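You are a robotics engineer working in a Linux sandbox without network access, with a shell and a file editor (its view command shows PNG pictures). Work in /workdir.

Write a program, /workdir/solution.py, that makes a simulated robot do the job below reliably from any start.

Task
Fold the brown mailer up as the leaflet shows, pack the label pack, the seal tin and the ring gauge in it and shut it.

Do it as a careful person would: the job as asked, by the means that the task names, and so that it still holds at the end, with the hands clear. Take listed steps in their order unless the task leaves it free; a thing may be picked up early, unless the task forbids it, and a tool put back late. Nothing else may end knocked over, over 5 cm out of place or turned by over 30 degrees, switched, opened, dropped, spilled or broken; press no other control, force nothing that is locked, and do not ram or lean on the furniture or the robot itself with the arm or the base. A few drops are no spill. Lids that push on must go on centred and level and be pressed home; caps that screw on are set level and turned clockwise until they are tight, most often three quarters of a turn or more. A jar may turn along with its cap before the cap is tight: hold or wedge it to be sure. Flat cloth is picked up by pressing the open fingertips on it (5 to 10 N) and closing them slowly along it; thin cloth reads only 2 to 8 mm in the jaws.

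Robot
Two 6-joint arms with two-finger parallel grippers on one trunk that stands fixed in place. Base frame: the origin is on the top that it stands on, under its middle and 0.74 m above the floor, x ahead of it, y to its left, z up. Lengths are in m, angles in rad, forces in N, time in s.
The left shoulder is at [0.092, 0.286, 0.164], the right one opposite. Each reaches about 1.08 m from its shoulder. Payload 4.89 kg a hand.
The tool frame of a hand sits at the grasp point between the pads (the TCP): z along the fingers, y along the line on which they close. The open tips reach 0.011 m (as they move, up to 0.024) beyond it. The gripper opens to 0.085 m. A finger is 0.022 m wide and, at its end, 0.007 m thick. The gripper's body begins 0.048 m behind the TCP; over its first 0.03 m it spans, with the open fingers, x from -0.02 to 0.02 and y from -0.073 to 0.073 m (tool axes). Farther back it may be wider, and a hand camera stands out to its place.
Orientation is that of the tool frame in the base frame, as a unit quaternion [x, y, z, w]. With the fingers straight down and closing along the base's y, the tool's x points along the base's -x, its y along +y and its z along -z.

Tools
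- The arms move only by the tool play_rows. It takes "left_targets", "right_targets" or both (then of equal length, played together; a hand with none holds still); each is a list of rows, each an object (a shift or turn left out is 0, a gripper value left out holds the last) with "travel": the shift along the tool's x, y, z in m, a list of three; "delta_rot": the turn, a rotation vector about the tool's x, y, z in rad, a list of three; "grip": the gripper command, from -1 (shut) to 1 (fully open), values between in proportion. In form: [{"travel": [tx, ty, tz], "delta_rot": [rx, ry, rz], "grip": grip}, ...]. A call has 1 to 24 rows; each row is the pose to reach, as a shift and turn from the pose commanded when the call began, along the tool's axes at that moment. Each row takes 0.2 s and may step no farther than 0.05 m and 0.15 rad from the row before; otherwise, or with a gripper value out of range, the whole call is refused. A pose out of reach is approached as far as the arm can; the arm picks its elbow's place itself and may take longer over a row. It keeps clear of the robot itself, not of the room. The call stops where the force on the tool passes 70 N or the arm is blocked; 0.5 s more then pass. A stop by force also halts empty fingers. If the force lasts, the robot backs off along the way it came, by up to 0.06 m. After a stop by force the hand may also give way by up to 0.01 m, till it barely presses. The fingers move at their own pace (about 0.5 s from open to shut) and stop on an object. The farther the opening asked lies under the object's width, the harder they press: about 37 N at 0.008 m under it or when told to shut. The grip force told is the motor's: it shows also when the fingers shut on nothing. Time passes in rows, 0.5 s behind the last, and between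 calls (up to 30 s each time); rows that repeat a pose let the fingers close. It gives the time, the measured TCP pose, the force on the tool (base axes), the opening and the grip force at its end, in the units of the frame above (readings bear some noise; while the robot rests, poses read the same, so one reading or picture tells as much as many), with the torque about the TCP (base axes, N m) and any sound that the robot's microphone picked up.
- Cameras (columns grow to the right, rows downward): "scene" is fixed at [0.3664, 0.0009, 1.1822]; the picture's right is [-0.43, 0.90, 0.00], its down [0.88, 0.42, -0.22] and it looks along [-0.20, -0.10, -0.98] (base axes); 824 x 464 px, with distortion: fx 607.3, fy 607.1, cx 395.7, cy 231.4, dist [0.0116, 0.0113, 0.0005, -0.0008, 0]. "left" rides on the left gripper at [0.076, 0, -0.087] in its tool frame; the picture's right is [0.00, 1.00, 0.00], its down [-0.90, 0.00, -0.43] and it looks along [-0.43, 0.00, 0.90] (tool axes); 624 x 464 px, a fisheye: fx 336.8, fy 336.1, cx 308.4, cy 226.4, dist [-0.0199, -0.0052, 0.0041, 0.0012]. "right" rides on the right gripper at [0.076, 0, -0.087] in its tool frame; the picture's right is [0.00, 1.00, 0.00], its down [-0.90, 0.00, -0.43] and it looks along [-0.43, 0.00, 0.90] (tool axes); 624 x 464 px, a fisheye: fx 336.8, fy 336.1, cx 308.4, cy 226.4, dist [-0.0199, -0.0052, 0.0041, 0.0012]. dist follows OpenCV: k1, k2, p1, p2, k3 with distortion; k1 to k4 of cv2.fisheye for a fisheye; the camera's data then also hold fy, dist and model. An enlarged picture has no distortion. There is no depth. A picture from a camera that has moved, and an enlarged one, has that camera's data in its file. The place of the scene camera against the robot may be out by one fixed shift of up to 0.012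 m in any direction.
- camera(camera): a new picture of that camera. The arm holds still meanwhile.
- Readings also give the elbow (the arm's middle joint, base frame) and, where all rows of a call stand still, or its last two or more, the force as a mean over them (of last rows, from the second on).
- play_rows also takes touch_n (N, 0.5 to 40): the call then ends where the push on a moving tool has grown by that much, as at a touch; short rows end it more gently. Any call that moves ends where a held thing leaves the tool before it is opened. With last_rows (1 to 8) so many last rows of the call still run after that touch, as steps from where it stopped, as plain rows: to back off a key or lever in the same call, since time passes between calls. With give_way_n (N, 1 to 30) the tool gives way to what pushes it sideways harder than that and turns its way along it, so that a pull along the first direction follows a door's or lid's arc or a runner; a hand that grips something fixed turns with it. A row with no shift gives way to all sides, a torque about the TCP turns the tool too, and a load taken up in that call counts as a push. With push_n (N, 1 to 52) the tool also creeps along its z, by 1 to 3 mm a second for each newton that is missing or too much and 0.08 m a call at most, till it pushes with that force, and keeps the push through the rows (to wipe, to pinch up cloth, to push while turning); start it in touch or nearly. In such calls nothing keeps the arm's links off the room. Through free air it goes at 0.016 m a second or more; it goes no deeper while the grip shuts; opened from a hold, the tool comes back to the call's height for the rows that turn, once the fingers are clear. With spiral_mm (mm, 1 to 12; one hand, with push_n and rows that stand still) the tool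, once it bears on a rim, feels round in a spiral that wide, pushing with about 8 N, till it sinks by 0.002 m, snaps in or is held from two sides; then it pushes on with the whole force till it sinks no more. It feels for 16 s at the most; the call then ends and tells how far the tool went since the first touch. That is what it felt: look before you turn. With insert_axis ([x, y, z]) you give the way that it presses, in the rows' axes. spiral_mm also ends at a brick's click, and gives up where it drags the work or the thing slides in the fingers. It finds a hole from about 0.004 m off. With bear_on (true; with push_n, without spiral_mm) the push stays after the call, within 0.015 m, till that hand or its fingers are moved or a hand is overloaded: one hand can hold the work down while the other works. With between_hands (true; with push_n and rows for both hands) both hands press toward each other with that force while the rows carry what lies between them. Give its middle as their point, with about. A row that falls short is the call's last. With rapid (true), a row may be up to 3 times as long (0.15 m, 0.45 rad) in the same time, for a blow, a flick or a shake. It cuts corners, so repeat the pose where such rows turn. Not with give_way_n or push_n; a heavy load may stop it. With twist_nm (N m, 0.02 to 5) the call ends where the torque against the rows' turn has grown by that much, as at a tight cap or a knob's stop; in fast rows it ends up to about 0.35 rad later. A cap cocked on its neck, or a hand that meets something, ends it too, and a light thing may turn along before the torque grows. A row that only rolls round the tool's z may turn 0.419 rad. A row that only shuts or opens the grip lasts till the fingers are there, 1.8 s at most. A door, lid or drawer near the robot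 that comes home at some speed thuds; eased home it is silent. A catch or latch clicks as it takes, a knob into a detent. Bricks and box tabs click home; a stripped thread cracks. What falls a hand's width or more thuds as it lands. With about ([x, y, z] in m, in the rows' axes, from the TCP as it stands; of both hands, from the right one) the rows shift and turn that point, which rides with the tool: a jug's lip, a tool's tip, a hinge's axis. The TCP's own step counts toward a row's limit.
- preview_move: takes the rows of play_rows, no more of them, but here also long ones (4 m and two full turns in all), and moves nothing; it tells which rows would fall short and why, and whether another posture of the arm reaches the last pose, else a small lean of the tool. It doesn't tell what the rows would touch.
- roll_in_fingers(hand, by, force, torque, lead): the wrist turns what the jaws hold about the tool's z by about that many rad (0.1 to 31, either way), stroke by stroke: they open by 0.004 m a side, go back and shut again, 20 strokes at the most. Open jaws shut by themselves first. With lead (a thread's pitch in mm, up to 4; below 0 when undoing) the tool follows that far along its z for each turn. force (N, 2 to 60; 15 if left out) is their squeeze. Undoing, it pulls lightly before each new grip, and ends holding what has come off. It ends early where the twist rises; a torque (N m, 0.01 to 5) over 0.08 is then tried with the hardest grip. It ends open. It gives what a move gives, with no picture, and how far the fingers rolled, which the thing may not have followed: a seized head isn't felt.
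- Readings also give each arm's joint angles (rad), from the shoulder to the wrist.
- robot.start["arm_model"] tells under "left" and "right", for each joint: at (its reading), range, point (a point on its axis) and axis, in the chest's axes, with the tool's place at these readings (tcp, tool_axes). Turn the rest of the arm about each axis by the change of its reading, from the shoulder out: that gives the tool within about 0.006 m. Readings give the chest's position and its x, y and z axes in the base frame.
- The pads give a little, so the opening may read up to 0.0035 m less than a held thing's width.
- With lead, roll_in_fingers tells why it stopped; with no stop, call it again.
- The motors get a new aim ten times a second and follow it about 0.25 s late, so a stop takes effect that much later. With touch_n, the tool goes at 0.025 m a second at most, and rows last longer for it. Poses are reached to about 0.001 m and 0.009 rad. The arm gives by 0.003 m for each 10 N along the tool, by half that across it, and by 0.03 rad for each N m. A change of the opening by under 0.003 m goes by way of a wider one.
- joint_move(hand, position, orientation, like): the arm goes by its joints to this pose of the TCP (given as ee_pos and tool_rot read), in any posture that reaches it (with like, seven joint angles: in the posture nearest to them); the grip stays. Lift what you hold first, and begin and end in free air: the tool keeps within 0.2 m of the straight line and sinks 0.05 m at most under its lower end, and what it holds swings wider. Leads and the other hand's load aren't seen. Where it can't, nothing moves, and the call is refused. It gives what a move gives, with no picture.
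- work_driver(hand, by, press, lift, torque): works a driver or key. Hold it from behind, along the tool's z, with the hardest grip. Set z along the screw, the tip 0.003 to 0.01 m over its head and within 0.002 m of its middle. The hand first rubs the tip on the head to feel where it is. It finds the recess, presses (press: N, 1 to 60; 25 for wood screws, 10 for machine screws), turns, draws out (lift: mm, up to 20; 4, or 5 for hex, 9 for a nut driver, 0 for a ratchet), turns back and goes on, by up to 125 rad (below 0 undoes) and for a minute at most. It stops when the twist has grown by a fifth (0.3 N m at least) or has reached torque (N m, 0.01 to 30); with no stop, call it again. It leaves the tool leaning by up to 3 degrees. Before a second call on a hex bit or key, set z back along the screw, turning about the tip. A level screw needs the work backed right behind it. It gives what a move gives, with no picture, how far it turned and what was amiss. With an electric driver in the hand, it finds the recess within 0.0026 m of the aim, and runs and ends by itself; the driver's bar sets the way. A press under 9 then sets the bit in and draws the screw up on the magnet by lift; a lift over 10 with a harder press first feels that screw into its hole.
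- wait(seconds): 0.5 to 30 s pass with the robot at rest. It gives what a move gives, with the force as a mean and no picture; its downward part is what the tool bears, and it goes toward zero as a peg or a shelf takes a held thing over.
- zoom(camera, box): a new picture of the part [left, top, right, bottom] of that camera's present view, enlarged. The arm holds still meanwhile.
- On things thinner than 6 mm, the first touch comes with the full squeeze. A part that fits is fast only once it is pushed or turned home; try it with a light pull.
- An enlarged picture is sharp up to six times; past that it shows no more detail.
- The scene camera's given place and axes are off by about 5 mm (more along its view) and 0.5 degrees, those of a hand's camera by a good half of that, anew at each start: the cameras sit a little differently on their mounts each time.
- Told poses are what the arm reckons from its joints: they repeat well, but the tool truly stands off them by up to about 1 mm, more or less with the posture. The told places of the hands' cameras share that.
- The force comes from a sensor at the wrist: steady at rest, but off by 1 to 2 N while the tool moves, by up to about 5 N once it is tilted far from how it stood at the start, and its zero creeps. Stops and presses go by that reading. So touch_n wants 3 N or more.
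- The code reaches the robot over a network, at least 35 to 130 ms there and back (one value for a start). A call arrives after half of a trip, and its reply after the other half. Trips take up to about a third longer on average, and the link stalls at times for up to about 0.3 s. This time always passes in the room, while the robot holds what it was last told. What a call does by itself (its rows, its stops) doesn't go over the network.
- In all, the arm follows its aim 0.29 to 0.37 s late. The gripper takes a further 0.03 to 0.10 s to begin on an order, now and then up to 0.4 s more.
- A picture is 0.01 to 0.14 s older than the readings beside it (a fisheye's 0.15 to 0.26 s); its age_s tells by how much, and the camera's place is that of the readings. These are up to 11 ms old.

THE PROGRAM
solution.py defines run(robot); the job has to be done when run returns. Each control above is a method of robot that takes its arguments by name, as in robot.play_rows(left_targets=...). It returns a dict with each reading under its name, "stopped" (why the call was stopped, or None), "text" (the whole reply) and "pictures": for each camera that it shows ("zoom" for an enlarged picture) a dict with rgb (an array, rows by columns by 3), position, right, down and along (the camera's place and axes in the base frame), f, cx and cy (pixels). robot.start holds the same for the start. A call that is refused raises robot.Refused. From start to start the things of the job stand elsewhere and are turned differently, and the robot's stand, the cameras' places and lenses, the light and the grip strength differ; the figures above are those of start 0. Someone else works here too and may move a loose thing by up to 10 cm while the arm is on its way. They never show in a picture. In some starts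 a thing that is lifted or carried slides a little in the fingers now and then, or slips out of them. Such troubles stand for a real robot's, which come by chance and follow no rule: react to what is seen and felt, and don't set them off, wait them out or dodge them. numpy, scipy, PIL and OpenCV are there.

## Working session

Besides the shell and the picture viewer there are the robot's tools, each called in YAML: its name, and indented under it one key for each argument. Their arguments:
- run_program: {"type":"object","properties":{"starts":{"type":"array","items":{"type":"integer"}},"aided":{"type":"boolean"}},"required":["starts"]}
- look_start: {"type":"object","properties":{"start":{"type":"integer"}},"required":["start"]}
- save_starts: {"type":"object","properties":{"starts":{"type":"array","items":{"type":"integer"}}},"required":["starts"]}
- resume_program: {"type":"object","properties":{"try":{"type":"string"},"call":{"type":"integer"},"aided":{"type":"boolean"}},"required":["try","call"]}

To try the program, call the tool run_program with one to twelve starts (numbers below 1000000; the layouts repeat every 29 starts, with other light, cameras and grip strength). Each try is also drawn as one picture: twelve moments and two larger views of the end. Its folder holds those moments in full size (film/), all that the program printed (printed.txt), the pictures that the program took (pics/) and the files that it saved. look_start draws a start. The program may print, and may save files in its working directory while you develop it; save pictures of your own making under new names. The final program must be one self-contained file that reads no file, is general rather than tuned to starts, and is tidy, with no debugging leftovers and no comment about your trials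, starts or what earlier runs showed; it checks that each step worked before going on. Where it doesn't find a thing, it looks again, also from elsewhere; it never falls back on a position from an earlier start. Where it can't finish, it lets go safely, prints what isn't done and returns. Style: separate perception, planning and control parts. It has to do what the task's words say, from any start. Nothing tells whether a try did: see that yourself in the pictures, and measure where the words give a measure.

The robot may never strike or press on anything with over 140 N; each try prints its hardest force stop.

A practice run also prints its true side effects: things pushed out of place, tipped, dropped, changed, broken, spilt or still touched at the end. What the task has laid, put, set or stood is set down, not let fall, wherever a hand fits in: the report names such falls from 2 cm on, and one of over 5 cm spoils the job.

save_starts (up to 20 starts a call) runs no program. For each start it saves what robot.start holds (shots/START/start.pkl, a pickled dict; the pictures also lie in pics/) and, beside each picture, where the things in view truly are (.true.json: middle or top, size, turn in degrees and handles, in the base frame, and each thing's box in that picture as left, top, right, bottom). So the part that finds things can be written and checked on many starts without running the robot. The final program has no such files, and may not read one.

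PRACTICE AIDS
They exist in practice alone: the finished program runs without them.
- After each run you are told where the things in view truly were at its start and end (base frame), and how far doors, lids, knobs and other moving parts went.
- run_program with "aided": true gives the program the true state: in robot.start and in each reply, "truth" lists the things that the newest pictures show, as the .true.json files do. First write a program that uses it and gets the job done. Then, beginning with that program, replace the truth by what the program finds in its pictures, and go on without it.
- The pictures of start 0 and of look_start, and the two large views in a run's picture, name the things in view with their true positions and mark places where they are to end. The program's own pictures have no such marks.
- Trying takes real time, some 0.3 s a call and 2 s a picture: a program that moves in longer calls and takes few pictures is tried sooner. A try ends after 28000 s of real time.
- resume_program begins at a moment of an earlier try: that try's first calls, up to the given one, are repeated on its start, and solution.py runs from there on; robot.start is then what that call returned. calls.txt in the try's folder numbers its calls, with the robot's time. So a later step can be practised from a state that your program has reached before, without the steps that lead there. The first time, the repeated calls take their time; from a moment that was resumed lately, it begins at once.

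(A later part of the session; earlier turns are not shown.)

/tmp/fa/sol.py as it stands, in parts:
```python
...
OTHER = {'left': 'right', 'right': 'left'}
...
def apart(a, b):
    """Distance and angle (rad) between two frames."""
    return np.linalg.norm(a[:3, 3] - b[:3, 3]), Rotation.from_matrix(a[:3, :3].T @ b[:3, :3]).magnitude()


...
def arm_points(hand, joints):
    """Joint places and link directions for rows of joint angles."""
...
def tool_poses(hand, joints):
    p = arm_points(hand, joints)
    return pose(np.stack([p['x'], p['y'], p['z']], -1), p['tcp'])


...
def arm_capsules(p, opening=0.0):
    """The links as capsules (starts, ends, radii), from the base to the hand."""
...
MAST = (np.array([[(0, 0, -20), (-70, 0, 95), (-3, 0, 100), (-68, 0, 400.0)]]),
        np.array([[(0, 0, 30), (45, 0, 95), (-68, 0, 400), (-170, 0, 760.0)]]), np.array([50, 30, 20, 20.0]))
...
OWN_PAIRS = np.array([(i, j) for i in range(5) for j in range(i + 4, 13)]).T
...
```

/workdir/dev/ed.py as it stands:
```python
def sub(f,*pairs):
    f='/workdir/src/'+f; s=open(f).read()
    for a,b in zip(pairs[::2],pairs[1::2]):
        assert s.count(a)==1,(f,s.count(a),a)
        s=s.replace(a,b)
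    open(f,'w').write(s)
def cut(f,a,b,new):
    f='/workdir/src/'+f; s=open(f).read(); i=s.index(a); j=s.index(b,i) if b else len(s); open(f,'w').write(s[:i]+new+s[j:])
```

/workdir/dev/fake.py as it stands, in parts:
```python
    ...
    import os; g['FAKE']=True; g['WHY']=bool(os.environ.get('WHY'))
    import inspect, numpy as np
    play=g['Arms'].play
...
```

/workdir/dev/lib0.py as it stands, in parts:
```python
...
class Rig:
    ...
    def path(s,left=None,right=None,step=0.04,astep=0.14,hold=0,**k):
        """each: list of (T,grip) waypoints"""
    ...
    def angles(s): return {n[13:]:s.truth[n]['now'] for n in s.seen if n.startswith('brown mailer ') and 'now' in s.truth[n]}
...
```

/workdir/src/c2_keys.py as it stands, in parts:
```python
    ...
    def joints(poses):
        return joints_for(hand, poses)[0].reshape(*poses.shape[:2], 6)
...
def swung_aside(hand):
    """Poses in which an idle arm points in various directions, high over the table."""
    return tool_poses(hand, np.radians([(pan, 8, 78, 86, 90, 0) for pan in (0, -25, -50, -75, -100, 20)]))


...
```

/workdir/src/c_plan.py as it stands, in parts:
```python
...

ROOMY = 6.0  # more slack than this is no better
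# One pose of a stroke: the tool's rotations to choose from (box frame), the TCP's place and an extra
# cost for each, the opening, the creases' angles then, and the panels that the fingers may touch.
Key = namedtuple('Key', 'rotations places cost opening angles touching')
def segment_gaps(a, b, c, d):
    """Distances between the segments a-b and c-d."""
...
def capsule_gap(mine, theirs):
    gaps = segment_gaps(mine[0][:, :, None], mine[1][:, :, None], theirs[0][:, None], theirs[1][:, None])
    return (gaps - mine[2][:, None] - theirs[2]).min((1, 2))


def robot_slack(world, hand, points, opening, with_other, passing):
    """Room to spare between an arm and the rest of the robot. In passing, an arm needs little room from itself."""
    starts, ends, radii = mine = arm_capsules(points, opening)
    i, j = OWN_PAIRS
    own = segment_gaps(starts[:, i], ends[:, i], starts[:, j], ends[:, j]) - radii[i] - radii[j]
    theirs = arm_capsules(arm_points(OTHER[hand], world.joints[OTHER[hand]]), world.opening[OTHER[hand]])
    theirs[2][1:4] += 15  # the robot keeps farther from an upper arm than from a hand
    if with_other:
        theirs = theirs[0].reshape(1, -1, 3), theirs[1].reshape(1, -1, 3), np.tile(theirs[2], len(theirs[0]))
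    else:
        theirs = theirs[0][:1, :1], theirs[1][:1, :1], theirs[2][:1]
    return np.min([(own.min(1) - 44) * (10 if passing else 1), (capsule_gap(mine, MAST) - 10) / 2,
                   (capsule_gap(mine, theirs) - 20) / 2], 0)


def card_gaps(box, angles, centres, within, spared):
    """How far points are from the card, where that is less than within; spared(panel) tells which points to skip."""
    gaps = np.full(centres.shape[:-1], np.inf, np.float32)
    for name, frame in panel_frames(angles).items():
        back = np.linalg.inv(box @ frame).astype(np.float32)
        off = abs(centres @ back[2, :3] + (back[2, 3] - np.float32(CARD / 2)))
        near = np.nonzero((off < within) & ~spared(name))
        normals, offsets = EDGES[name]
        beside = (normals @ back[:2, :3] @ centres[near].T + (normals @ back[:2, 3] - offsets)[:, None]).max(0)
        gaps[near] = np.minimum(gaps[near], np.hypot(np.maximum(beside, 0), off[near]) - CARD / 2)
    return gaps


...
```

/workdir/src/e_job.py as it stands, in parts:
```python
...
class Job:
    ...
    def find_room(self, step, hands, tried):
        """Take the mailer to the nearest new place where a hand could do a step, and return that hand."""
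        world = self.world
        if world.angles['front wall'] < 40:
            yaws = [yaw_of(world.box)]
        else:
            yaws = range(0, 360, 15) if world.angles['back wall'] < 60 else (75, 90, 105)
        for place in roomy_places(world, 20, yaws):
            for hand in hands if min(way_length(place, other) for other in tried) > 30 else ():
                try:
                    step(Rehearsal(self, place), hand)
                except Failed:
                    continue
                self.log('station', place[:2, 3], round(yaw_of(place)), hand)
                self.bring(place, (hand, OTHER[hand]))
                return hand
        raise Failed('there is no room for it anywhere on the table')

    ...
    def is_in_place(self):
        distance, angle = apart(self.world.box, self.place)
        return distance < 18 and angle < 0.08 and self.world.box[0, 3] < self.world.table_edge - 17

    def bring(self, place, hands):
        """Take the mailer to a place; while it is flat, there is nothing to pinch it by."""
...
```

```bash
cd /workdir; cp -r src bak/src_054; python3 - <<'E'
import sys; sys.path.insert(0,'dev')
from ed import *
cut('c_plan.py',"def robot_slack(","def card_gaps(",'''def gap_to_arm(mine, hand, joints, opening, links=None):
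    """How far an arm's capsules are from (the first links of) another arm in all of some postures."""
    starts, ends, radii = arm_capsules(arm_points(hand, joints), opening)
    radii[1:4] += 15  # the robot keeps farther from an upper arm than from a hand
    return capsule_gap(mine, (starts[:, :links].reshape(1, -1, 3), ends[:, :links].reshape(1, -1, 3),
                              np.tile(radii[:links], len(starts))))


def robot_slack(world, hand, points, opening, with_other, passing):
    """Room to spare between an arm and the rest of the robot. In passing, an arm needs little room from itself.
    Without the other arm as it stands, there is still its shoulder when it has swung aside."""
    starts, ends, radii = mine = arm_capsules(points, opening)
    (i, j), other = OWN_PAIRS, OTHER[hand]
    own = segment_gaps(starts[:, i], ends[:, i], starts[:, j], ends[:, j]) - radii[i] - radii[j]
    if with_other:
        theirs = gap_to_arm(mine, other, world.joints[other], world.opening[other])
    else:
        theirs = np.max([gap_to_arm(mine, other, joints, 0, 3) for joints in ASIDE[-2:]], 0) - 6
    return np.min([(own.min(1) - 44) * (10 if passing else 1), (capsule_gap(mine, MAST) - 10) / 2, (theirs - 20) / 2], 0)


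''')
sub('c_plan.py',"ROOMY = 6.0  # more slack than this is no better\n","""ROOMY = 6.0  # more slack than this is no better
ASIDE = np.radians([(pan, 8, 78, 86, 90, 0) for pan in (0, -25, -50, -75, -100, 20)])  # an idle arm's joint angles
""")
sub('c2_keys.py',"tool_poses(hand, np.radians([(pan, 8, 78, 86, 90, 0) for pan in (0, -25, -50, -75, -100, 20)]))","tool_poses(hand, ASIDE)")
sub('e_job.py',"""                self.bring(place, (hand, OTHER[hand]))
                return hand
""","""                tried.append(place)
                self.bring(place, (hand, OTHER[hand]))
                return hand
""","""        distance, angle = apart(self.world.box, self.place)
        return distance < 18 and angle < 0.08 and self.world.box[0, 3] < self.world.table_edge - 17
""","""        \"\"\"Whether the mailer is where it should be; a flat blank stays turned as the dragging has left it.\"\"\"
        world, (distance, angle) = self.world, apart(self.world.box, self.place)
        return (distance < 18 and (angle < 0.08 or world.angles['front wall'] < 40)
                and world.box[0, 3] < world.table_edge - 17)
""")
E
dev/B; (timeout 400 python3 -u dev/fake.py 14 170,-180,-90 > /tmp/f14.txt 2>&1 & timeout 400 python3 -u dev/fake.py 20 > /tmp/f20.txt 2>&1; wait); cut -c1-170 /tmp/f14.txt | uniq | grep -v '^=='; echo; grep -v '^==' /tmp/f20.txt | uniq | cut -c1-170
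```

```text
folding the front wall: the left hand has no room at pose 1 of 17
folding the back wall: the right hand has no room at the front wall
The mailer is folded, packed and shut.
BRIEF 2:ftfwx2 3:ftbwx2 last 21 shutting the lid
MB 179 cpu 53.5 sim 858

folding the back wall: the card has no room
station [ 162. -120.] -150 left
route [ 142. -200.  120.] [ 162. -120. -150.]
route [ 182. -120.  180.] [ 182. -120.   90.] [222.   0.  90.]
folding the right back ear: the left hand has no room at pose 5 of 20
station [222.   0.] 75 left
route [222.   0.  75.]
folding the left back ear: the right hand has no room at pose 7 of 20
station [222.   0.] 105 right
route [222.   0. 105.]
The mailer is folded, packed and shut.
BRIEF 3:ftbwx3 10:ftrbex3 14:ftlbex3 last 26 shutting the lid
MB 166 cpu 184.1 sim 965
```

```bash
cd /workdir; sed -i "s/^    import inspect, numpy as np/    import inspect, numpy as np; g['LAYOUTS']={0:g['LAYOUTS'][int(sys.argv[1])%29]}/" dev/fake.py; (timeout 500 python3 -u dev/fake.py 14 172,-178,-89 > /tmp/f14.txt 2>&1 & timeout 500 python3 -u dev/fake.py 14 > /tmp/f14b.txt 2>&1; wait); cut -c1-170 /tmp/f14.txt | uniq | grep -v '^=='; echo; grep -v '^==' /tmp/f14b.txt | uniq | cut -c1-170
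```

```text
folding the front wall: the left hand has no room at pose 1 of 17
folding the back wall: the card has no room
station [ 190. -180.] -15 right
route [ 170. -160.  -30.] [ 190. -180.  -15.]
sliding the mailer: the right hand has no room at the front wall
AUDIT left {'foot': -5} ['move', 'nudge', 'unpinch', 'slide']
AUDIT left {'foot': -4} ['travel', 'go', 'withdraw', 'withdraw_all']
sliding the mailer: the right hand has no room at the front wall
AUDIT left {'mast': -2} ['travel', 'go', 'straddle', 'pinch']
folding the back wall: the left hand finds no way
route [ 210. -120.    0.] [243.   0.  90.]
folding the right back ear: the left hand finds no way
station [270. -20.] 90 left
route [270. -20.  90.]
The mailer is folded, packed and shut.
BRIEF 0:ftfwx2 4:stmx2 5:stmx2 5:ftbwx3 11:ftrbex3 last 25 shutting the lid
MB 191 cpu 99.3 sim 980

folding the front wall: the card has no room
station [ 170. -160.] -95 right
route [ 170. -160.  -95.]
folding the back wall: the card has no room
station [ 170. -120.] -150 left
route [ 170. -160. -120.] [ 170. -120. -150.]
route [210. -80. 180.] [243.   0.  90.]
folding the right back ear: the left hand finds no way
station [270. -20.] 90 left
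route [270. -20.  90.]
The mailer is folded, packed and shut.
BRIEF 3:stmx5 3:ftfwx3 6:ftbwx3 12:ftrbex3 last 26 shutting the lid
MB 169 cpu 169.4 sim 1018
```

```bash
cd /workdir; dev/Z; cat src/b_perception.py
```

```text
876 121 return np.min([(own.min(1) - 44) * (10 if passing else 1), (capsule_ga
1927 121 ways = [world.along((-x * sign, y, z)) for x, y, z in ((130, 0, 100), 
1929 121 scenes[3].passing(worker, poses[3:4]), world.imagine(angles={'back wal
2382 lines

# ======================================================================================
# Perception
# ======================================================================================

# Colours are told by two ratios that hardly change with shade: warmth, log(R / B), and greenness, log(G / sqrt(R B)).
TINTS = np.array([(1, -0.5), (0, 1), (-1, -0.5)], np.float32)
TABLE_TINT = (-0.30, 0.12)
CARD_WARMTH = 0.29  # halfway between the card and the floor of the room
IS_CARD, IS_TABLE, IS_BLUE, IS_RED, IS_GREY, IS_EDGE = range(6)


def soft(value):
    """From 0 to 1 as the value goes from -1 to 1."""
    return np.clip(0.5 + value / 2, 0, 1)


def grid(*axes):
    return np.stack(np.meshgrid(*axes, indexing='ij'), -1).reshape(-1, len(axes))


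class View:
    """A picture from a hand's fisheye camera."""

    def __init__(self, hand, picture, world):
        axes = np.stack([picture[name] for name in ('right', 'down', 'along')], 1)
        self.hand = hand
        self.told = self.camera = pose(Rotation.from_matrix(axes).as_matrix(), 1000 * np.array(picture['position']))
        self.focal, self.centre = np.array([picture['f'], picture['fy']]), np.array([picture['cx'], picture['cy']])
        self.bend = [*picture['dist'][::-1], 1]
        self.size = np.array(picture['rgb'].shape[1::-1])
        self.depth = self.free_depth(robot_spheres(world))
        self.kinds = self.layers = None

    def free_depth(self, spheres):
        """For each block of 4 x 4 pixels, how far the camera sees before the robot is in the way."""
        columns, rows = (np.arange(1.5, extent, 4) for extent in self.size)
        flat = (grid(rows, columns)[:, ::-1] - self.centre) / self.focal
        radius, angles = np.linalg.norm(flat, axis=1), np.linspace(0, 1.4, 60)
        angle = np.interp(radius, angles * np.polyval(self.bend, angles ** 2), angles)
        rays = np.column_stack([flat * (np.sin(angle) / np.maximum(radius, 1e-6))[:, None], np.cos(angle)])
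        depth = np.where((angle < 1.05) & (flat[:, 1] < 0.54), 1e4, 0).astype(np.float32)  # corners and palm
        for centre, size in zip(apply(np.linalg.inv(self.told), spheres[:, :3]), spheres[:, 3]):
            distance = np.linalg.norm(centre)
            if distance > size + 25:
                hit = rays @ centre > np.sqrt(distance ** 2 - size ** 2)
                depth[hit] = np.minimum(depth[hit], distance - size)
        return cv2.erode(depth.reshape(len(rows), len(columns)), np.ones((3, 3)), borderValue=0)

    def balance(self, rgb, cast):
        """Take the camera's colour cast off, and grade how much each pixel looks like each kind of surface."""
        warmth, green = np.moveaxis(np.log(rgb) @ TINTS - cast.astype(np.float32), -1, 0)
        red, blue = soft((-0.12 - green) / 0.08) * soft(warmth / 0.1), soft((-warmth / 2 - green - 0.17) / 0.08)
        slopes = [cv2.Sobel(np.log(rgb), -1, *order) / 8 for order in ((1, 0), (0, 1))]
        slope = np.hypot(*slopes).max(-1)
        self.kinds = np.stack([
            soft((warmth - CARD_WARMTH) / 0.08) * (1 - red),
            soft((-0.15 - warmth) / 0.08) * soft((green - 0.05) / 0.04),
            blue, red, soft((0.19 - abs(warmth - 0.03)) / 0.08) * soft((0.07 - abs(green)) / 0.04),
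            slope / (slope + 0.06)], -1).astype(np.float16)
        # Red less blue mixes linearly across a blurred edge, and is positive only on card.
        redness = rgb[..., 0] - np.exp(CARD_WARMTH + cast[0]) * rgb[..., 2]
        self.layers = np.stack([redness, rgb.mean(-1), self.kinds[..., IS_CARD]], -1).astype(np.float32)

    def project(self, points, camera=None):
        camera = self.camera if camera is None else camera
        local = (points - camera[:3, 3]) @ camera[:3, :3]
        radius = np.maximum(np.hypot(local[..., 0], local[..., 1]), 1e-6)
        angle = np.minimum(np.arctan2(radius, local[..., 2]), 1.4)
        scale = angle * np.polyval(self.bend, angle ** 2) / radius
        return self.centre + self.focal * local[..., :2] * scale[..., None]

    def find(self, points):
        """The row and column of each point, and whether it is in view past the robot."""
        column, row = np.moveaxis(np.clip(self.project(points), 0, self.size - 1).round().astype(int), -1, 0)
        return row, column, self.depth[row // 4, column // 4] > np.linalg.norm(points - self.camera[:3, 3], axis=-1)

    def edge_evidence(self, edges, reach):
        """For each edge and each shift across it by up to reach pixels: how much the picture looks like that edge."""
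        shifts = np.arange(-reach - 3, reach + 4)
        spots = (edges.pixel[:, None] + shifts[:, None] * edges.across[:, None]).astype(np.float32)
        along = (edges.across[:, None, ::-1] * (1, -1)).astype(np.float32)
        profile = sum(cv2.remap(self.layers, spots + step * along, None, cv2.INTER_LINEAR,
                                borderMode=cv2.BORDER_REPLICATE) for step in (-1.5, 0, 1.5)) / 3
        redness, light, card = np.moveaxis(profile, -1, 0)
        level = light[:, 2:-4] + light[:, 4:-2]
        outline = np.maximum(redness[:, 2:-4] - redness[:, 4:-2], 0) / level * (1 - card[:, 6:])
        inner = abs(light[:, 2:-4] - light[:, 4:-2]) / level
        step = np.where(edges.outline[:, None], outline, inner) * card[:, :-6]
        return step / (step + np.where(edges.outline, 0.025, 0.08)[:, None])


# ---- what the card should look like ----

def blank_rim():
    """Points along the panels' outlines, without the thumb notch and the tabs: panel number, place, normal."""
    rim = []
    for number, (name, panel) in enumerate(PANELS.items()):
        for start, end, normal in zip(panel.outline, np.roll(panel.outline, -1, 0), EDGES[name][0]):
            count = max(1, round(np.linalg.norm(end - start) / 6))
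            for x, y in np.linspace(start, end, 2 * count + 1)[1::2]:
                if not (abs(x) < 14 and y < -120 or abs(x) > 230 and 17 < abs(y) < 42):
                    rim.append((number, (x, y, 0), (*normal, 0)))
    return [np.array(column) for column in zip(*rim)]


RIM_PANEL, RIM_PLACE, RIM_NORMAL = blank_rim()
# Edges in a view: on which panel and where, their pixels and outward directions there,
# and whether they stand against the background (outline) or against other card.
Edges = namedtuple('Edges', 'panel place pixel across outline')


def placed_panels(box, angles):
    return box @ np.array(list(panel_frames(angles).values()))


def on_panels(frames, panel, place):
    return np.einsum('nij,nj->ni', frames[panel, :3, :3], place) + frames[panel, :3, 3]


def card_depth(frames, eye, points):
    """How far from the eye the ray through each point first meets the card."""
    shares = np.full(len(points), np.inf)
    for back, (normals, offsets) in zip(np.linalg.inv(frames), EDGES.values()):
        start, ray = apply(back, eye), (points - eye) @ back[:3, :3].T
        for face in (0, CARD):
            share = (face - start[2]) / np.where(ray[:, 2] == 0, 1e-9, ray[:, 2])
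            inside = ((start[:2] + share[:, None] * ray[:, :2]) @ normals.T < offsets).all(1) & (share > 0)
            shares = np.where(inside, np.minimum(shares, share), shares)
    return shares * np.linalg.norm(points - eye, axis=1)


def visible_edges(view, frames, panels=PANELS):
    """The edges of these panels that should show in a view."""
    chosen = np.isin(RIM_PANEL, [number for number, name in enumerate(PANELS) if name in panels])
    panel, place, eye = RIM_PANEL[chosen], RIM_PLACE[chosen], view.camera[:3, 3]
    out, face = np.einsum('nij,nj->ni', frames[panel, :3, :3], RIM_NORMAL[chosen]), frames[panel, :3, 2]
    ray = on_panels(frames, panel, place + UP * CARD / 2) - eye
    across = np.cross(ray, np.cross(out, face))
    across *= np.sign((across * out).sum(1))[:, None] / np.linalg.norm(across, axis=1)[:, None]
    place = place + np.outer((across * face).sum(1) > 0, UP * CARD)
    points = on_panels(frames, panel, place)
    depths = card_depth(frames, eye, np.vstack([points - across, points + 4 * across]))
    before, beyond = depths.reshape(2, -1) - np.linalg.norm(points - eye, axis=1)
    shows = (before > -12) & (beyond > 10) & view.find(points)[2] & view.find(points + 4 * across)[2]
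    pixel = view.project(points)
    along = view.project(points + np.cross(out, face)) - pixel
    normal = along[:, ::-1] * (1, -1) / np.linalg.norm(along, axis=1)[:, None]
    normal *= np.sign((normal * (view.project(points + across) - pixel)).sum(1))[:, None]
    return Edges(*(column[shows] for column in (panel, place, pixel, normal, np.isinf(beyond))))


def match_edges(view, edges, reach):
    """The pixel near each edge where the picture shows it best, and how well."""
    evidence = view.edge_evidence(edges, reach + 1)
    shifts = np.arange(-reach, reach + 1)
    before, here, after = evidence[:, :-2], evidence[:, 1:-1], evidence[:, 2:]
    peaks = here * ((here >= before) & (here >= after))
    best = np.arange(len(peaks)), (peaks * (1 - 0.4 * (shifts / reach) ** 2)).argmax(1)
    fine = (after - before)[best] / 2 / np.maximum((2 * here - before - after)[best], 1e-6)
    return edges.pixel + (shifts[best[1]] + np.clip(fine, -0.5, 0.5))[:, None] * edges.across, peaks[best]


def robust_step(misses, weights, state, spread, scale):
    """One Gauss-Newton step that ignores outliers, for a state that is expected within spread of zero."""
    here = misses(state)
    slopes = np.column_stack([(misses(state + 0.01 * unit) - here) / 0.01 for unit in np.eye(len(state))])
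    step = np.zeros(len(state))
    for _ in range(6):
        trust = weights / (1 + ((here + slopes @ step) / scale) ** 2) ** 2
        step = -np.linalg.solve(slopes.T * trust @ slopes + np.diag(spread ** -2.0),
                                slopes.T * trust @ here + state / spread ** 2)
    return state + step


# Probes are points in an object's frame, each with a kind of surface that should (weight > 0) or should not be there.
Probes = namedtuple('Probes', 'points kind weight')


def join_probes(*groups):
    """Probes from groups of (points, kind, weight of the whole group)."""
    return Probes(np.vstack([points for points, _, _ in groups]),
                  np.concatenate([[kind] * len(points) for points, kind, _ in groups]).astype(int),
                  np.concatenate([[weight / max(len(points), 1)] * len(points) for points, _, weight in groups]))


def probe_scores(view, probes, frames):
    """For each frame of the object, how well the probes fit (-1 to 1), and the share of them that is in view."""
    results = []
    for part in np.array_split(frames, 1 + len(frames) * len(probes.points) // 50000):
        row, column, seen = view.find(probes.points @ part[:, :3, :3].transpose(0, 2, 1) + part[:, None, :3, 3])
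        fit = (2 * view.kinds[row, column, probes.kind].astype(np.float32) - 1) * seen
        results.append(np.stack([fit @ probes.weight, seen @ abs(probes.weight)]))
    return np.concatenate(results, 1) / abs(probes.weight).sum()


def frames_around(frame, reach, step, turn_reach=0, turn_step=1):
    shifts = np.arange(-reach, reach + 0.01, step)
    places = np.pad(grid(shifts, shifts), ((0, 0), (0, 1))) + frame[:3, 3]
    spins = np.array([turn(UP, yaw) @ frame[:3, :3] for yaw in np.arange(-turn_reach, turn_reach + 0.01, turn_step)])
    return pose(spins[:, None], places).reshape(-1, 4, 4)


def box_probes(view, box, angles, margin):
    """Card inside the mailer's outline and none outside it, each by a margin."""
    frames, eye = placed_panels(box, angles), view.camera[:3, 3]
    inside, outside = (on_panels(frames, RIM_PANEL, RIM_PLACE + way * margin * RIM_NORMAL) for way in (-1, 1))
    free = np.flatnonzero(np.isinf(card_depth(frames, eye, outside)))[::max(1, int(margin / 3))]
    back = np.linalg.inv(box)
    return join_probes((apply(back, inside[free]), IS_CARD, 1), (apply(back, outside[free]), IS_CARD, -1))


# ---- what the things should look like ----

def thing_rim(name, inset, height=THING_HEIGHT):
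    """Points round a thing, inside its outline by inset."""
    length, width = SIZES[name]
    if length == width:
        flat = np.exp(1j * np.radians(np.arange(0, 360, 12))) * (width / 2 - inset)
    else:
        corners = np.array(rectangle(-1, 1, -1, 1)) * (length / 2 - inset, width / 2 - inset) @ (1, 1j)
        flat = np.concatenate([np.linspace(a, b, 10)[1:-1] for a, b in zip(corners, np.roll(corners, -1))])
    return np.column_stack([flat.real, flat.imag, np.full(len(flat), height)])


def thing_probes(name, eye, margin):
    """A thing's own colour just inside its outline as seen from the eye (in its frame), and not just outside it."""
    top, foot = thing_rim(name, -margin), thing_rim(name, -margin, 0)
    near = ((top - thing_rim(name, 0)) * (eye - top)).sum(1) > 0
    outside = np.where(near[:, None], foot, top)
    if name == 'label pack':
        inside = np.vstack([thing_rim(name, 2), thing_rim(name, 2, 3)[near]])
        return join_probes((inside, IS_BLUE, 1), (outside, IS_BLUE, -1))
    if name == 'seal tin':
        return join_probes((thing_rim(name, 1.8), IS_RED, 1), (outside, IS_RED, -1))
    band = np.vstack([thing_rim(name, 3), thing_rim(name, 8)])
    return join_probes((band, IS_GREY, 1), (top, IS_GREY, -0.7), (thing_rim(name, 5.7), IS_EDGE, -0.8),
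                       (thing_rim(name, 0), IS_EDGE, 0.6), (thing_rim(name, 11.5), IS_EDGE, 0.5))


class Eyes:
    """Measures in the pictures of the hands' cameras and enters the results in the world."""

    def __init__(self, robot, arms, world):
        self.robot, self.arms, self.world = robot, arms, world
        self.casts, self.mounts = {}, {hand: np.eye(4) for hand in HANDS}

    def shoot(self, hand):
        self.arms.wait(0.5)
        return self.develop(hand, self.arms.note(self.robot.camera(camera=hand))['pictures'][hand])

    def develop(self, hand, picture):
        """A camera's first picture, which shows much of the table, tells its colour cast."""
        view = View(hand, picture, self.world)
        rgb = cv2.GaussianBlur(picture['rgb'].astype(np.float32), (0, 0), 0.7) + 4
        if hand not in self.casts:
            row, column, seen = view.find(grid(np.arange(0, 260, 10), np.arange(-600, 600, 10), [0]))
            tints = np.log(rgb[row[seen], column[seen]]) @ TINTS
            self.casts[hand] = np.median(tints[tints[:, 0] < np.percentile(tints[:, 0], 50)], 0) - TABLE_TINT
        view.camera = view.told @ self.mounts[hand]
        view.balance(rgb, self.casts[hand])
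        return view

    def find_table_edge(self, views):
        """The table's front edge runs along y; it is where the table's colour ends. If that colour ends much
        sooner ahead of the robot than at the sides, the leaflet stands there."""
        world, xs, ys = self.world, np.arange(100, 760, 2), np.arange(-800, 801, 10)
        table, card = np.zeros((2, len(xs), len(ys)))
        for view in views:
            row, column, seen = view.find(grid(xs, ys, [0]))
            kinds = view.kinds[row, column].astype(float)
            card += (seen * kinds[:, IS_CARD]).reshape(card.shape)
            table += (seen * (2 * kinds[:, IS_TABLE] + kinds[:, IS_CARD] - 1)).reshape(card.shape)

        def limit(places, votes):
            return float(places[np.cumsum(votes).argmax()])
        sides = limit(xs, table[:, abs(abs(ys) - 400) < 125].sum(1))
        ahead = limit(xs, (table + card)[:, abs(ys) < 150].sum(1) + 0.01)
        world.walled = ahead < sides - 45
        world.table_edge = ahead if world.walled else limit(xs, table[:, abs(ys) < 525].sum(1))
        across = table[xs < world.table_edge - 20].sum(0)
        world.table_ends = limit(ys[::-1], across[::-1]), limit(ys, across)

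    def scan_box(self, views, frames, margin):
        """The frames for the mailer, the most likely first."""
        world = self.world
        probes = [box_probes(view, frames[len(frames) // 2], world.angles, margin) for view in views]
        return frames[np.argsort(-sum(probe_scores(*pair, frames)[0] for pair in zip(views, probes)))]

    def search_box(self, views, around, reach, turn_reach):
        rough = self.scan_box(views, frames_around(around, reach, 16, turn_reach, 8), 16)
        near = np.concatenate([frames_around(frame, 12, 4, 6, 2) for frame in rough[:4]])
        self.world.box = self.scan_box(views, near, 6)[0]

    def fit_box(self, views, spreads, with_mounts=False):
        """Fit the mailer's place and its creases' angles, each expected within a spread, to the edges in the views;
        if asked, also how the cameras sit. Returns the share of the outline that is found where it should be."""
        world, creases = self.world, list(spreads)
        box, angles, mounts = world.box, dict(world.angles), dict(self.mounts)
        spread = np.array([20, 20, 10, *spreads.values()] + [1.8, 1.8, 4, 0.18, 0.18, 0.18] * 2 * with_mounts)

        def model(state):
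            bent = {**angles, **{name: angles[name] + change for name, change in zip(creases, state[3:])}}
            moves = state[-12:].reshape(2, 6) if with_mounts else np.zeros((2, 6))
            return box @ flat_pose(*state[:3]), bent, {
                hand: mounts[hand] @ pose(turn(move[3:], 1), move[:3]) for hand, move in zip(HANDS, moves)}

        def misses(state):
            place, bent, cameras = model(state)
            frames = placed_panels(place, bent)
            return np.concatenate([
                ((view.project(on_panels(frames, edges.panel, edges.place), view.told @ cameras[view.hand]) - pixel)
                 * edges.across).sum(1) for view, edges, pixel, _ in matches])
        state = np.zeros(len(spread))
        for reach, scale in ((10, 8), (8, 5), (6, 4), (4, 3), (3, 2), (3, 2)):
            frames = placed_panels(world.box, world.angles)
            shown = [(view, visible_edges(view, frames)) for view in views]
            matches = [(view, edges, *match_edges(view, edges, reach)) for view, edges in shown if len(edges.panel)]
            if not matches:
                return 0.0
            outline = np.concatenate([edges.outline for _, edges, _, _ in matches])
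            quality = np.concatenate([match[3] for match in matches])
            state = robust_step(misses, quality ** 2 * np.where(outline, 0.5, 0.2), state, spread, scale)
            world.box, world.angles, self.mounts = model(state)
            for view in views:
                view.camera = view.told @ self.mounts[view.hand]
        return ((abs(misses(state)) < 2) & (quality > 0.35))[outline].sum() / max(outline.sum(), 40)

    def find_mailer(self, views):
        self.search_box(views, flat_pose(220, 0, 0), 320, 180)
        return self.fit_box(views, {}) > 0.4

    def calibrate(self, views):
        return self.fit_box(views, {}, True) > 0.7

    def scan_crease(self, views, crease):
        """Find the angle at which the edges of a flap show best; the expected one is preferred.
        A side wall is tried both flat and rolled over."""
        world, names = self.world, family(crease)[:3 if 'outer' in crease else 1]
        options = np.arange(-6, 118, 3.0)[:, None]
        if 'outer' in crease:
            options = [(fold, 0.45 * roll, 0.55 * roll) for fold in range(0, 91, 5) for roll in (0, 110, 145, 180)]
        expected = np.array([world.angles[name] for name in names])

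        def score(angles):
            frames = placed_panels(world.box, {**world.angles, **dict(zip(names, angles))})
            shown = [(view, visible_edges(view, frames, family(crease))) for view in views]
            return (sum((view.edge_evidence(edges, 2).max(1) - 0.35).sum() for view, edges in shown if len(edges.panel))
                    - min(((angles - expected) ** 2).mean() / 36, 6))
        world.angles.update(zip(names, max([expected, *options], key=score)))

    def track(self, views, creases):
        """Follow the mailer and the creases that have just been worked; search if they are not where expected."""
        world = self.world
        creases = [name for name in creases if name not in world.locked]
        spreads = {name: 12 if name in creases else 2.5 for name in PANELS
                   if PANELS[name].parent and 'top' not in name and name not in world.locked}
        expected, results = (world.box, world.angles), []
        for reach, turn_reach in ((0, 0), (16, 8), (128, 48)):
            world.box, world.angles = expected[0], dict(expected[1])
            if reach:
                self.search_box(views, world.box, reach, turn_reach)
            for crease in creases:
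                self.scan_crease(views, crease)
            results.append((self.fit_box(views, spreads), world.box, world.angles))
            if results[-1][0] > 0.8:
                break
        share, box, angles = max(results, key=lambda result: result[0])
        world.box, world.angles = expected
        if share > 0.5:
            world.put_box(box)
            world.angles = angles
        return share > 0.72

    def sees_shut(self, view):
        """Whether a low view shows no card just above the far rim, where a lid that is ajar would stand out."""
        world, eye = self.world, view.camera[:3, 3]
        far = -np.sign(apply(np.linalg.inv(world.box), eye)[0])
        row, column, seen = view.find(apply(world.box, grid([82 * far], np.arange(-50, -25, 3), [81])))
        return seen.all() and view.kinds[row, column, IS_CARD].mean() < 0.4

    def resting(self, name, places):
        """The places, each at the height at which the thing would lie there: on the table, in the box, on the pile."""
        world, places = self.world, places * (1, 1, 0)
        heights = CARD * (abs(apply(np.linalg.inv(world.box), places)) < (90, 56, 1)).all(1)
        for other in itertools.takewhile(name.__ne__, SIZES):
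            if other in world.things:
                over = (2 * abs(apply(np.linalg.inv(world.things[other]), places)[:, :2]) < SIZES[other]).all(1)
                heights = np.maximum(heights, over * (world.things[other][2, 3] + THING_HEIGHT))
        return places + np.outer(heights, UP)

    def thing_scores(self, view, name, frames, margin):
        """How well a thing would fit the view at each of some frames that lie close together."""
        world, eye, frame = self.world, view.camera[:3, 3], frames[len(frames) // 2]
        probes = thing_probes(name, apply(np.linalg.inv(frame), eye), margin)
        points = apply(frame, probes.points)
        card = card_depth(placed_panels(world.box, world.angles), eye, points)
        shows = card > np.linalg.norm(points - eye, axis=1) - 8
        if not shows.any():
            return np.zeros(len(frames))
        return probe_scores(view, Probes(*(column[shows] for column in probes)), frames)[0] * np.sqrt(shows.mean())

    def spot_thing(self, views, name, places):
        """Look for a thing at these places; enter it in the world and return its score if it is there."""
        is_round, found = SIZES[name][0] == SIZES[name][1], []
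        spins = np.array([turn(UP, yaw) for yaw in range(0, 180, 180 if is_round else 20)])
        frames = pose(spins[:, None], self.resting(name, places)).reshape(-1, 4, 4)
        rough = Probes(*(column[::2] for column in thing_probes(name, 1e4 * UP, 9)))
        for view in views:
            scores = probe_scores(view, rough, frames)[0]
            for _ in range(3):
                frame = frames[scores.argmax()]
                scores[np.linalg.norm(frames[:, :3, 3] - frame[:3, 3], axis=1) < 20] = -1
                for margin, search in ((5, (12, 2, 12, 3)), (3, (3, 1, 3, 1))):
                    near = frames_around(frame, *search[:2 if is_round else 4])
                    frame = near[self.thing_scores(view, name, near, margin).argmax()]
                found.append((sorted(self.thing_scores(each, name, frame[None], 4)[0] for each in views), frame))
        scores, frame = max(found, key=lambda candidate: sum(candidate[0][-3:]))
        if scores[-1] > 0.45:
            self.world.things[name] = frame
        return scores[-1] > 0.45

    def find_things(self, views, names):
        places = grid(np.arange(-60, min(self.world.table_edge, 520), 7), np.arange(-720, 720, 7), [0])
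        for name in names:
            self.spot_thing(views, name, places)

    def locate(self, view, name):
        """Measure a thing from close by."""
        return self.spot_thing([view], name, frames_around(self.world.things[name], 120, 4)[:, :3, 3])
```

```bash
cd /workdir; sed -n 1,104p src/c2_keys.py; sed -n 163,232p src/c2_keys.py; python3 -m pyflakes solution.py 2>&1 | head; python3 - <<'E'
import re,ast
s=open('/workdir/solution.py').read(); t=ast.parse(s)
names=[n.name for n in ast.walk(t) if isinstance(n,(ast.FunctionDef,ast.ClassDef))]+[x.id for n in t.body if isinstance(n,ast.Assign) for tg in n.targets for x in ast.walk(tg) if isinstance(x,ast.Name)]
print('unused',[n for n in names if len(re.findall(r'\b'+n+r'\b',s))<2])
E
```

```text
# ---- strokes ----

TIP_CLEAR = 0.3  # a fingertip that catches a flat edge stays this far above the table


def push_key(world, crease, angle, spot, gap=0.0):
    """The shut fingertips on the outer face of a flap folded to angle; spot is on the flat blank.
    They should point at the face, but behind a back ear there may only be room to hook round its end."""
    angles = {crease: angle}
    frame = panel_frames({**world.angles, **angles})[crease]
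    normal = -frame[:3, 2]
    along = ANY_WAY.transpose(0, 2, 1) @ normal
    give = 2.5 * along ** 2 @ (0.4, 1.0, 0.3)
    places = tip_places(ANY_WAY, apply(frame, (*spot, 0)), normal, gap or -give)
    weight = 15 if 'back ear' in crease and angle < 45 else 60
    cost = weight * np.clip(0.3 + along[:, 2], 0, None) ** 2 + along[:, 1] ** 2 + lean_cost(ANY_WAY, (0, 0), 0.5)
    return Key(ANY_WAY, places, cost, 0, angles, family(crease) + (PANELS[crease].parent,))


def lift_keys(world, crease, edge, outward, folds):
    """An upright fingertip that bears on a flap's free edge and takes it up along its arc."""
    outward = np.array([*outward, 0.0]) / np.hypot(*outward)
    across = np.cross(UP, outward)[:2]
    heading = np.degrees(np.arctan2(outward[1], outward[0]))
    rotations = leaning([across * lean for lean in range(-20, 21, 5)], (heading, heading + 180))
    level = tip_places(rotations, UP * TIP_CLEAR, UP) + 11 * outward
    keys = []
    for fold in folds:
        frame = panel_frames({**world.angles, crease: fold})[crease]
        sink = np.interp(fold, (36, 60, 90), (0, 12, 18))
        point = apply(frame, (*edge, 0))
        if fold > 90:
            point = point - frame[:3, :3] @ PANELS[crease].out * sink
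        else:
            point = point - UP * sink
        keys.append(Key(rotations, level + point, lean_cost(rotations, (0, 0), 8), 0, {crease: fold},
                        family(crease) + ('table',)))
    return keys


def edge_key(world, crease, angle, edge, gap=0.0, overlap=16):
    """The side of the shut fingers against the free edge of a flap that stands off the table."""
    frame = panel_frames({**world.angles, crease: angle})[crease]
    away = PANELS[crease].out
    along = abs(ANY_WAY.transpose(0, 2, 1) @ away)
    half = np.maximum(along[:, :2] @ (11, 5.7), along[:, :2] @ (7, 12.7)) - 1.5 * along[:, 1] ** 2
    places = apply(frame, (*edge, 0)) + (half + gap)[:, None] * away - (24 - overlap) * ANY_WAY[:, :, 2]
    cost = lean_cost(ANY_WAY, 10 * away[:2], 2) + 60 * np.clip(ANY_WAY[:, :, 2] @ away, 0, None) ** 2
    return Key(ANY_WAY, places, cost, 0, {crease: angle}, family(crease))


def roll_keys(world, side):
    """The fingers raise a side wall, open, roll it over the ears and squeeze it upright.
    The leading finger pushes; the trailing one ends outside and keeps the outer wall up.
    At the end they rise, since the tabs would jam on the floor if the wall were dragged down.
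    The camera is kept to the front, away from the lid; at first the wrist may have to skew the fingers for that."""
    sign, outer = SIDES[side], f'{side} outer wall'
    touching = family(outer) + (f'{side} front ear', f'{side} back ear')

    def key(fold, roll, along, opening, thick, beyond=0, lean=0):
        """A spot of the leading finger (thick: from its pad; beyond: from its tip) on the inner wall."""
        first = min(0.8 * roll, 90)
        angles = {outer: fold, f'{side} wall top': first, f'{side} inner wall': roll - first}
        spot = apply(panel_frames(angles)[f'{side} inner wall'], (sign * (167.1 + along), -2, 0))
        rotations = leaning([(sign * lean, y) for y in range(-20, 1, 5)], range(240, 301, 5) if roll < 100 else [270])
        outward = rotations[:, :, 1] * np.sign(sign * rotations[:, :1, 1])
        opening = 95.5 - abs(spot[0]) if opening is None else opening
        places = (spot + (opening / 2 + thick) * outward + (beyond - tip_reach(opening)) * rotations[:, :, 2]
                  + np.outer(11 * abs(rotations[:, 2, 0]), UP) * (beyond == 0))
        cost = lean_cost(rotations, (sign * lean, -5), 3) + (10 + opening) * rotations[:, 1, 1] ** 2
        return Key(rotations, places, cost, opening, angles, touching + ('deep',) * (roll > 130))
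    start = world.angles[outer]
    keys = [key(start, 0, 64, 0, 30, 28, 15)._replace(touching=())]
    keys += [key(fold, 0, 64, opening, 10.5, 26, lean) for fold, opening, lean in zip(
        np.linspace(start, 90, 7), (0, 0, 0, 16, 32, 48, 64), (15, 15, 15, 10, 5, 0, 0))]
    keys += [key(90, roll, along, 64, thick) for roll, along, thick in (
        (20, 44, 10), (40, 44, 6), (65, 45, 5), (90, 47, 3), (105, 48, 0))]
    return keys + [key(90, roll, along, None, 0)
                   for roll, along in ((120, 50), (140, 56), (156, 58), (168, 53), (180, 46))]


def shut_keys(world, sign):
    """The open fingers astride the lid's front edge: the rear one brings the lid down, and the front one
    folds the tuck flap in, so that it enters behind the front wall. The hand leans to its own side (sign)."""
    def key(lid, tuck, on_lid, on_tuck=None, lean=0, opening=0, gaps=(0, 0)):
        angles = {'lid': lid, 'tuck flap': tuck, 'back wall': world.angles['back wall'] if any(gaps) else 90}
        frames = panel_frames({**world.angles, **angles})
        rear = apply(frames['lid'], (0, 233 - on_lid, -gaps[0]))
        span = opening * turn((1, 0, 0), -lean) @ (0, -1, 0)
        if on_tuck:
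            span = apply(frames['tuck flap'], (0, 233 + on_tuck, -gaps[1])) - rear
        opening = np.linalg.norm(span)
        y, x = span / opening, np.array([1.0, 0, 0])
        rotations = np.array([turn(y, tilt) @ np.column_stack([x * flip, y * flip, np.cross(x, y)])
                              for tilt in range(-25, 26, 5) for flip in (1, -1)])
        z = rotations[:, :, 2]
        places = rear + span / 2 - tip_reach(opening) * z - 11 * abs(z[:, :1]) * np.cross(x, y)
        return Key(rotations, places, 30 * (z[:, 0] + 0.34 * sign) ** 2, opening, angles, ('lid', 'tuck flap'))
    start, rest = world.angles['lid'], world.angles['tuck flap']
    return ([key(start, rest, -10, 36, gaps=(11, 6)), key(start, 80, 12, 37, gaps=(7, 0))]
            + [key(max(lid, start), tuck, on_lid, on_tuck) for lid, tuck, on_lid, on_tuck in (
                (8, 82, 17, 39), (22, 84, 25, 40), (36, 88, 32, 40), (50, 96, 38, 40), (50, 110, 38, 38),


Carry = namedtuple('Carry', 'cost hand pick place grasp')
Shove = namedtuple('Shove', 'cost hand poses')


def grasp_pose(name, lean, flip, along):
    """The tool in a thing's frame: across its width, somewhere along its length, the wrist leaning that way too."""
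    rotation = leaning([(lean, 0)], (flip,))[0]
    height = 5 + 11 * abs(rotation[2, 0])
    tips = np.array([along, 0, height - 5 * rotation[2, 2]])
    return pose(rotation, tips - (tip_reach(SIZES[name][1]) - 5) * rotation[:, 2])


def above(at, rise):
    """A pose over another, drawn back a little along the tool."""
    return shifted(at, rise * UP - 0.3 * rise * at[..., :3, 2])


def pick_opening(name):
    return SIZES[name][1] + 13


def plan_carry(world, hand, name, targets):
    """The cheapest grasp that suits both where a thing lies and one of the targets (frames for it)."""
    def costs(poses, touching):
        flat = [pose_costs(world, hand, each, pick_opening(name), ('table', 'floor', *touching)) for each in poses]
        return sum(flat).reshape(poses[0].shape[:2])

    def joints(poses):
        return joints_for(hand, poses)[0].reshape(*poses.shape[:2], 6)
    is_round = SIZES[name][0] == SIZES[name][1]
    lying = world.things[name] @ pose([turn(UP, yaw) for yaw in range(0, 360, 15 if is_round else 180)])
    beneath = [other for other, at in world.things.items() if apart(at, world.things[name])[0] < 45]
    ways = np.array(list(itertools.product(range(0, 61, 5), (0, 180), (0,) if is_round else (0, -12, 12, 24))))
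    grasps = np.array([grasp_pose(name, *way) for way in ways])
    picks = lying[:, None] @ grasps
    to_pick = costs([shifted(picks, rise * UP) for rise in (0, 45)], beneath)
    to_pick += ways[:, 0] / 20 + np.maximum(ways[:, 0] - 40, 0) / 3 + abs(ways[:, 2]) / 10
    usable = np.isfinite(to_pick).any(0)
    if not usable.any():
        return Carry(np.inf, hand, None, None, None)
    grasps, picks, places = grasps[usable], picks[:, usable], targets[:, None] @ grasps[usable]
    swing = ((joints(picks)[:, None] - joints(places)) ** 2).sum(-1)
    total = to_pick[:, None, usable] + costs([above(places, rise) for rise in (0, 25, 55)], SIZES) + 0.2 * swing
    i, j, k = np.unravel_index(total.argmin(), total.shape)
    return Carry(total[i, j, k], hand, picks[i, k], places[j, k], grasps[k])


def plan_shove(world, hand, name):
    """The shut fingertips push a thing along the table, the way that it gains the most room."""
    thing, best = world.things[name], Shove(np.inf, hand, None)
    body = apply(thing, thing_spheres(name)[:, :3]) - thing[:3, 3]
    for heading, aside in itertools.product(yaw_of(thing) + np.arange(0, 360, 45), (0, -15, 15)):
        ahead, left, _ = turn(UP, heading).T
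        room = spot_room(world, name, thing[:3, 3] + np.outer((25, 50, 75), ahead), [world.box] * 2)
        if room[-1] > -25 and room[1] >= min(room[0], 0):
            rotations = leaning([lean for lean in LEANS if np.hypot(*lean) < 46], heading + np.arange(0, 360, 90))
            behind = thing[:3, 3] + ((body @ ahead).min() - 26) * ahead + aside * left
            start = pose(rotations, tip_places(rotations, behind, UP, 4))
            stops = [shifted(start, by) for by in (30 * UP, 0, 45 * ahead, 85 * ahead, 75 * ahead + 30 * UP)]
            cost = lean_cost(rotations, (0, 0), 1) + abs(aside) / 10 - min(room[-1], 30) / 5
            for number, stop in enumerate(stops):
                cost += pose_costs(world, hand, stop, 0, ('table',) if number < 2 else ('table', name))
            if cost.min() < best.cost:
                best = Shove(cost.min(), hand, [stop[cost.argmin()] for stop in stops])
    return best


def swung_aside(hand):
python3.13: No module named pyflakes
unused []
```

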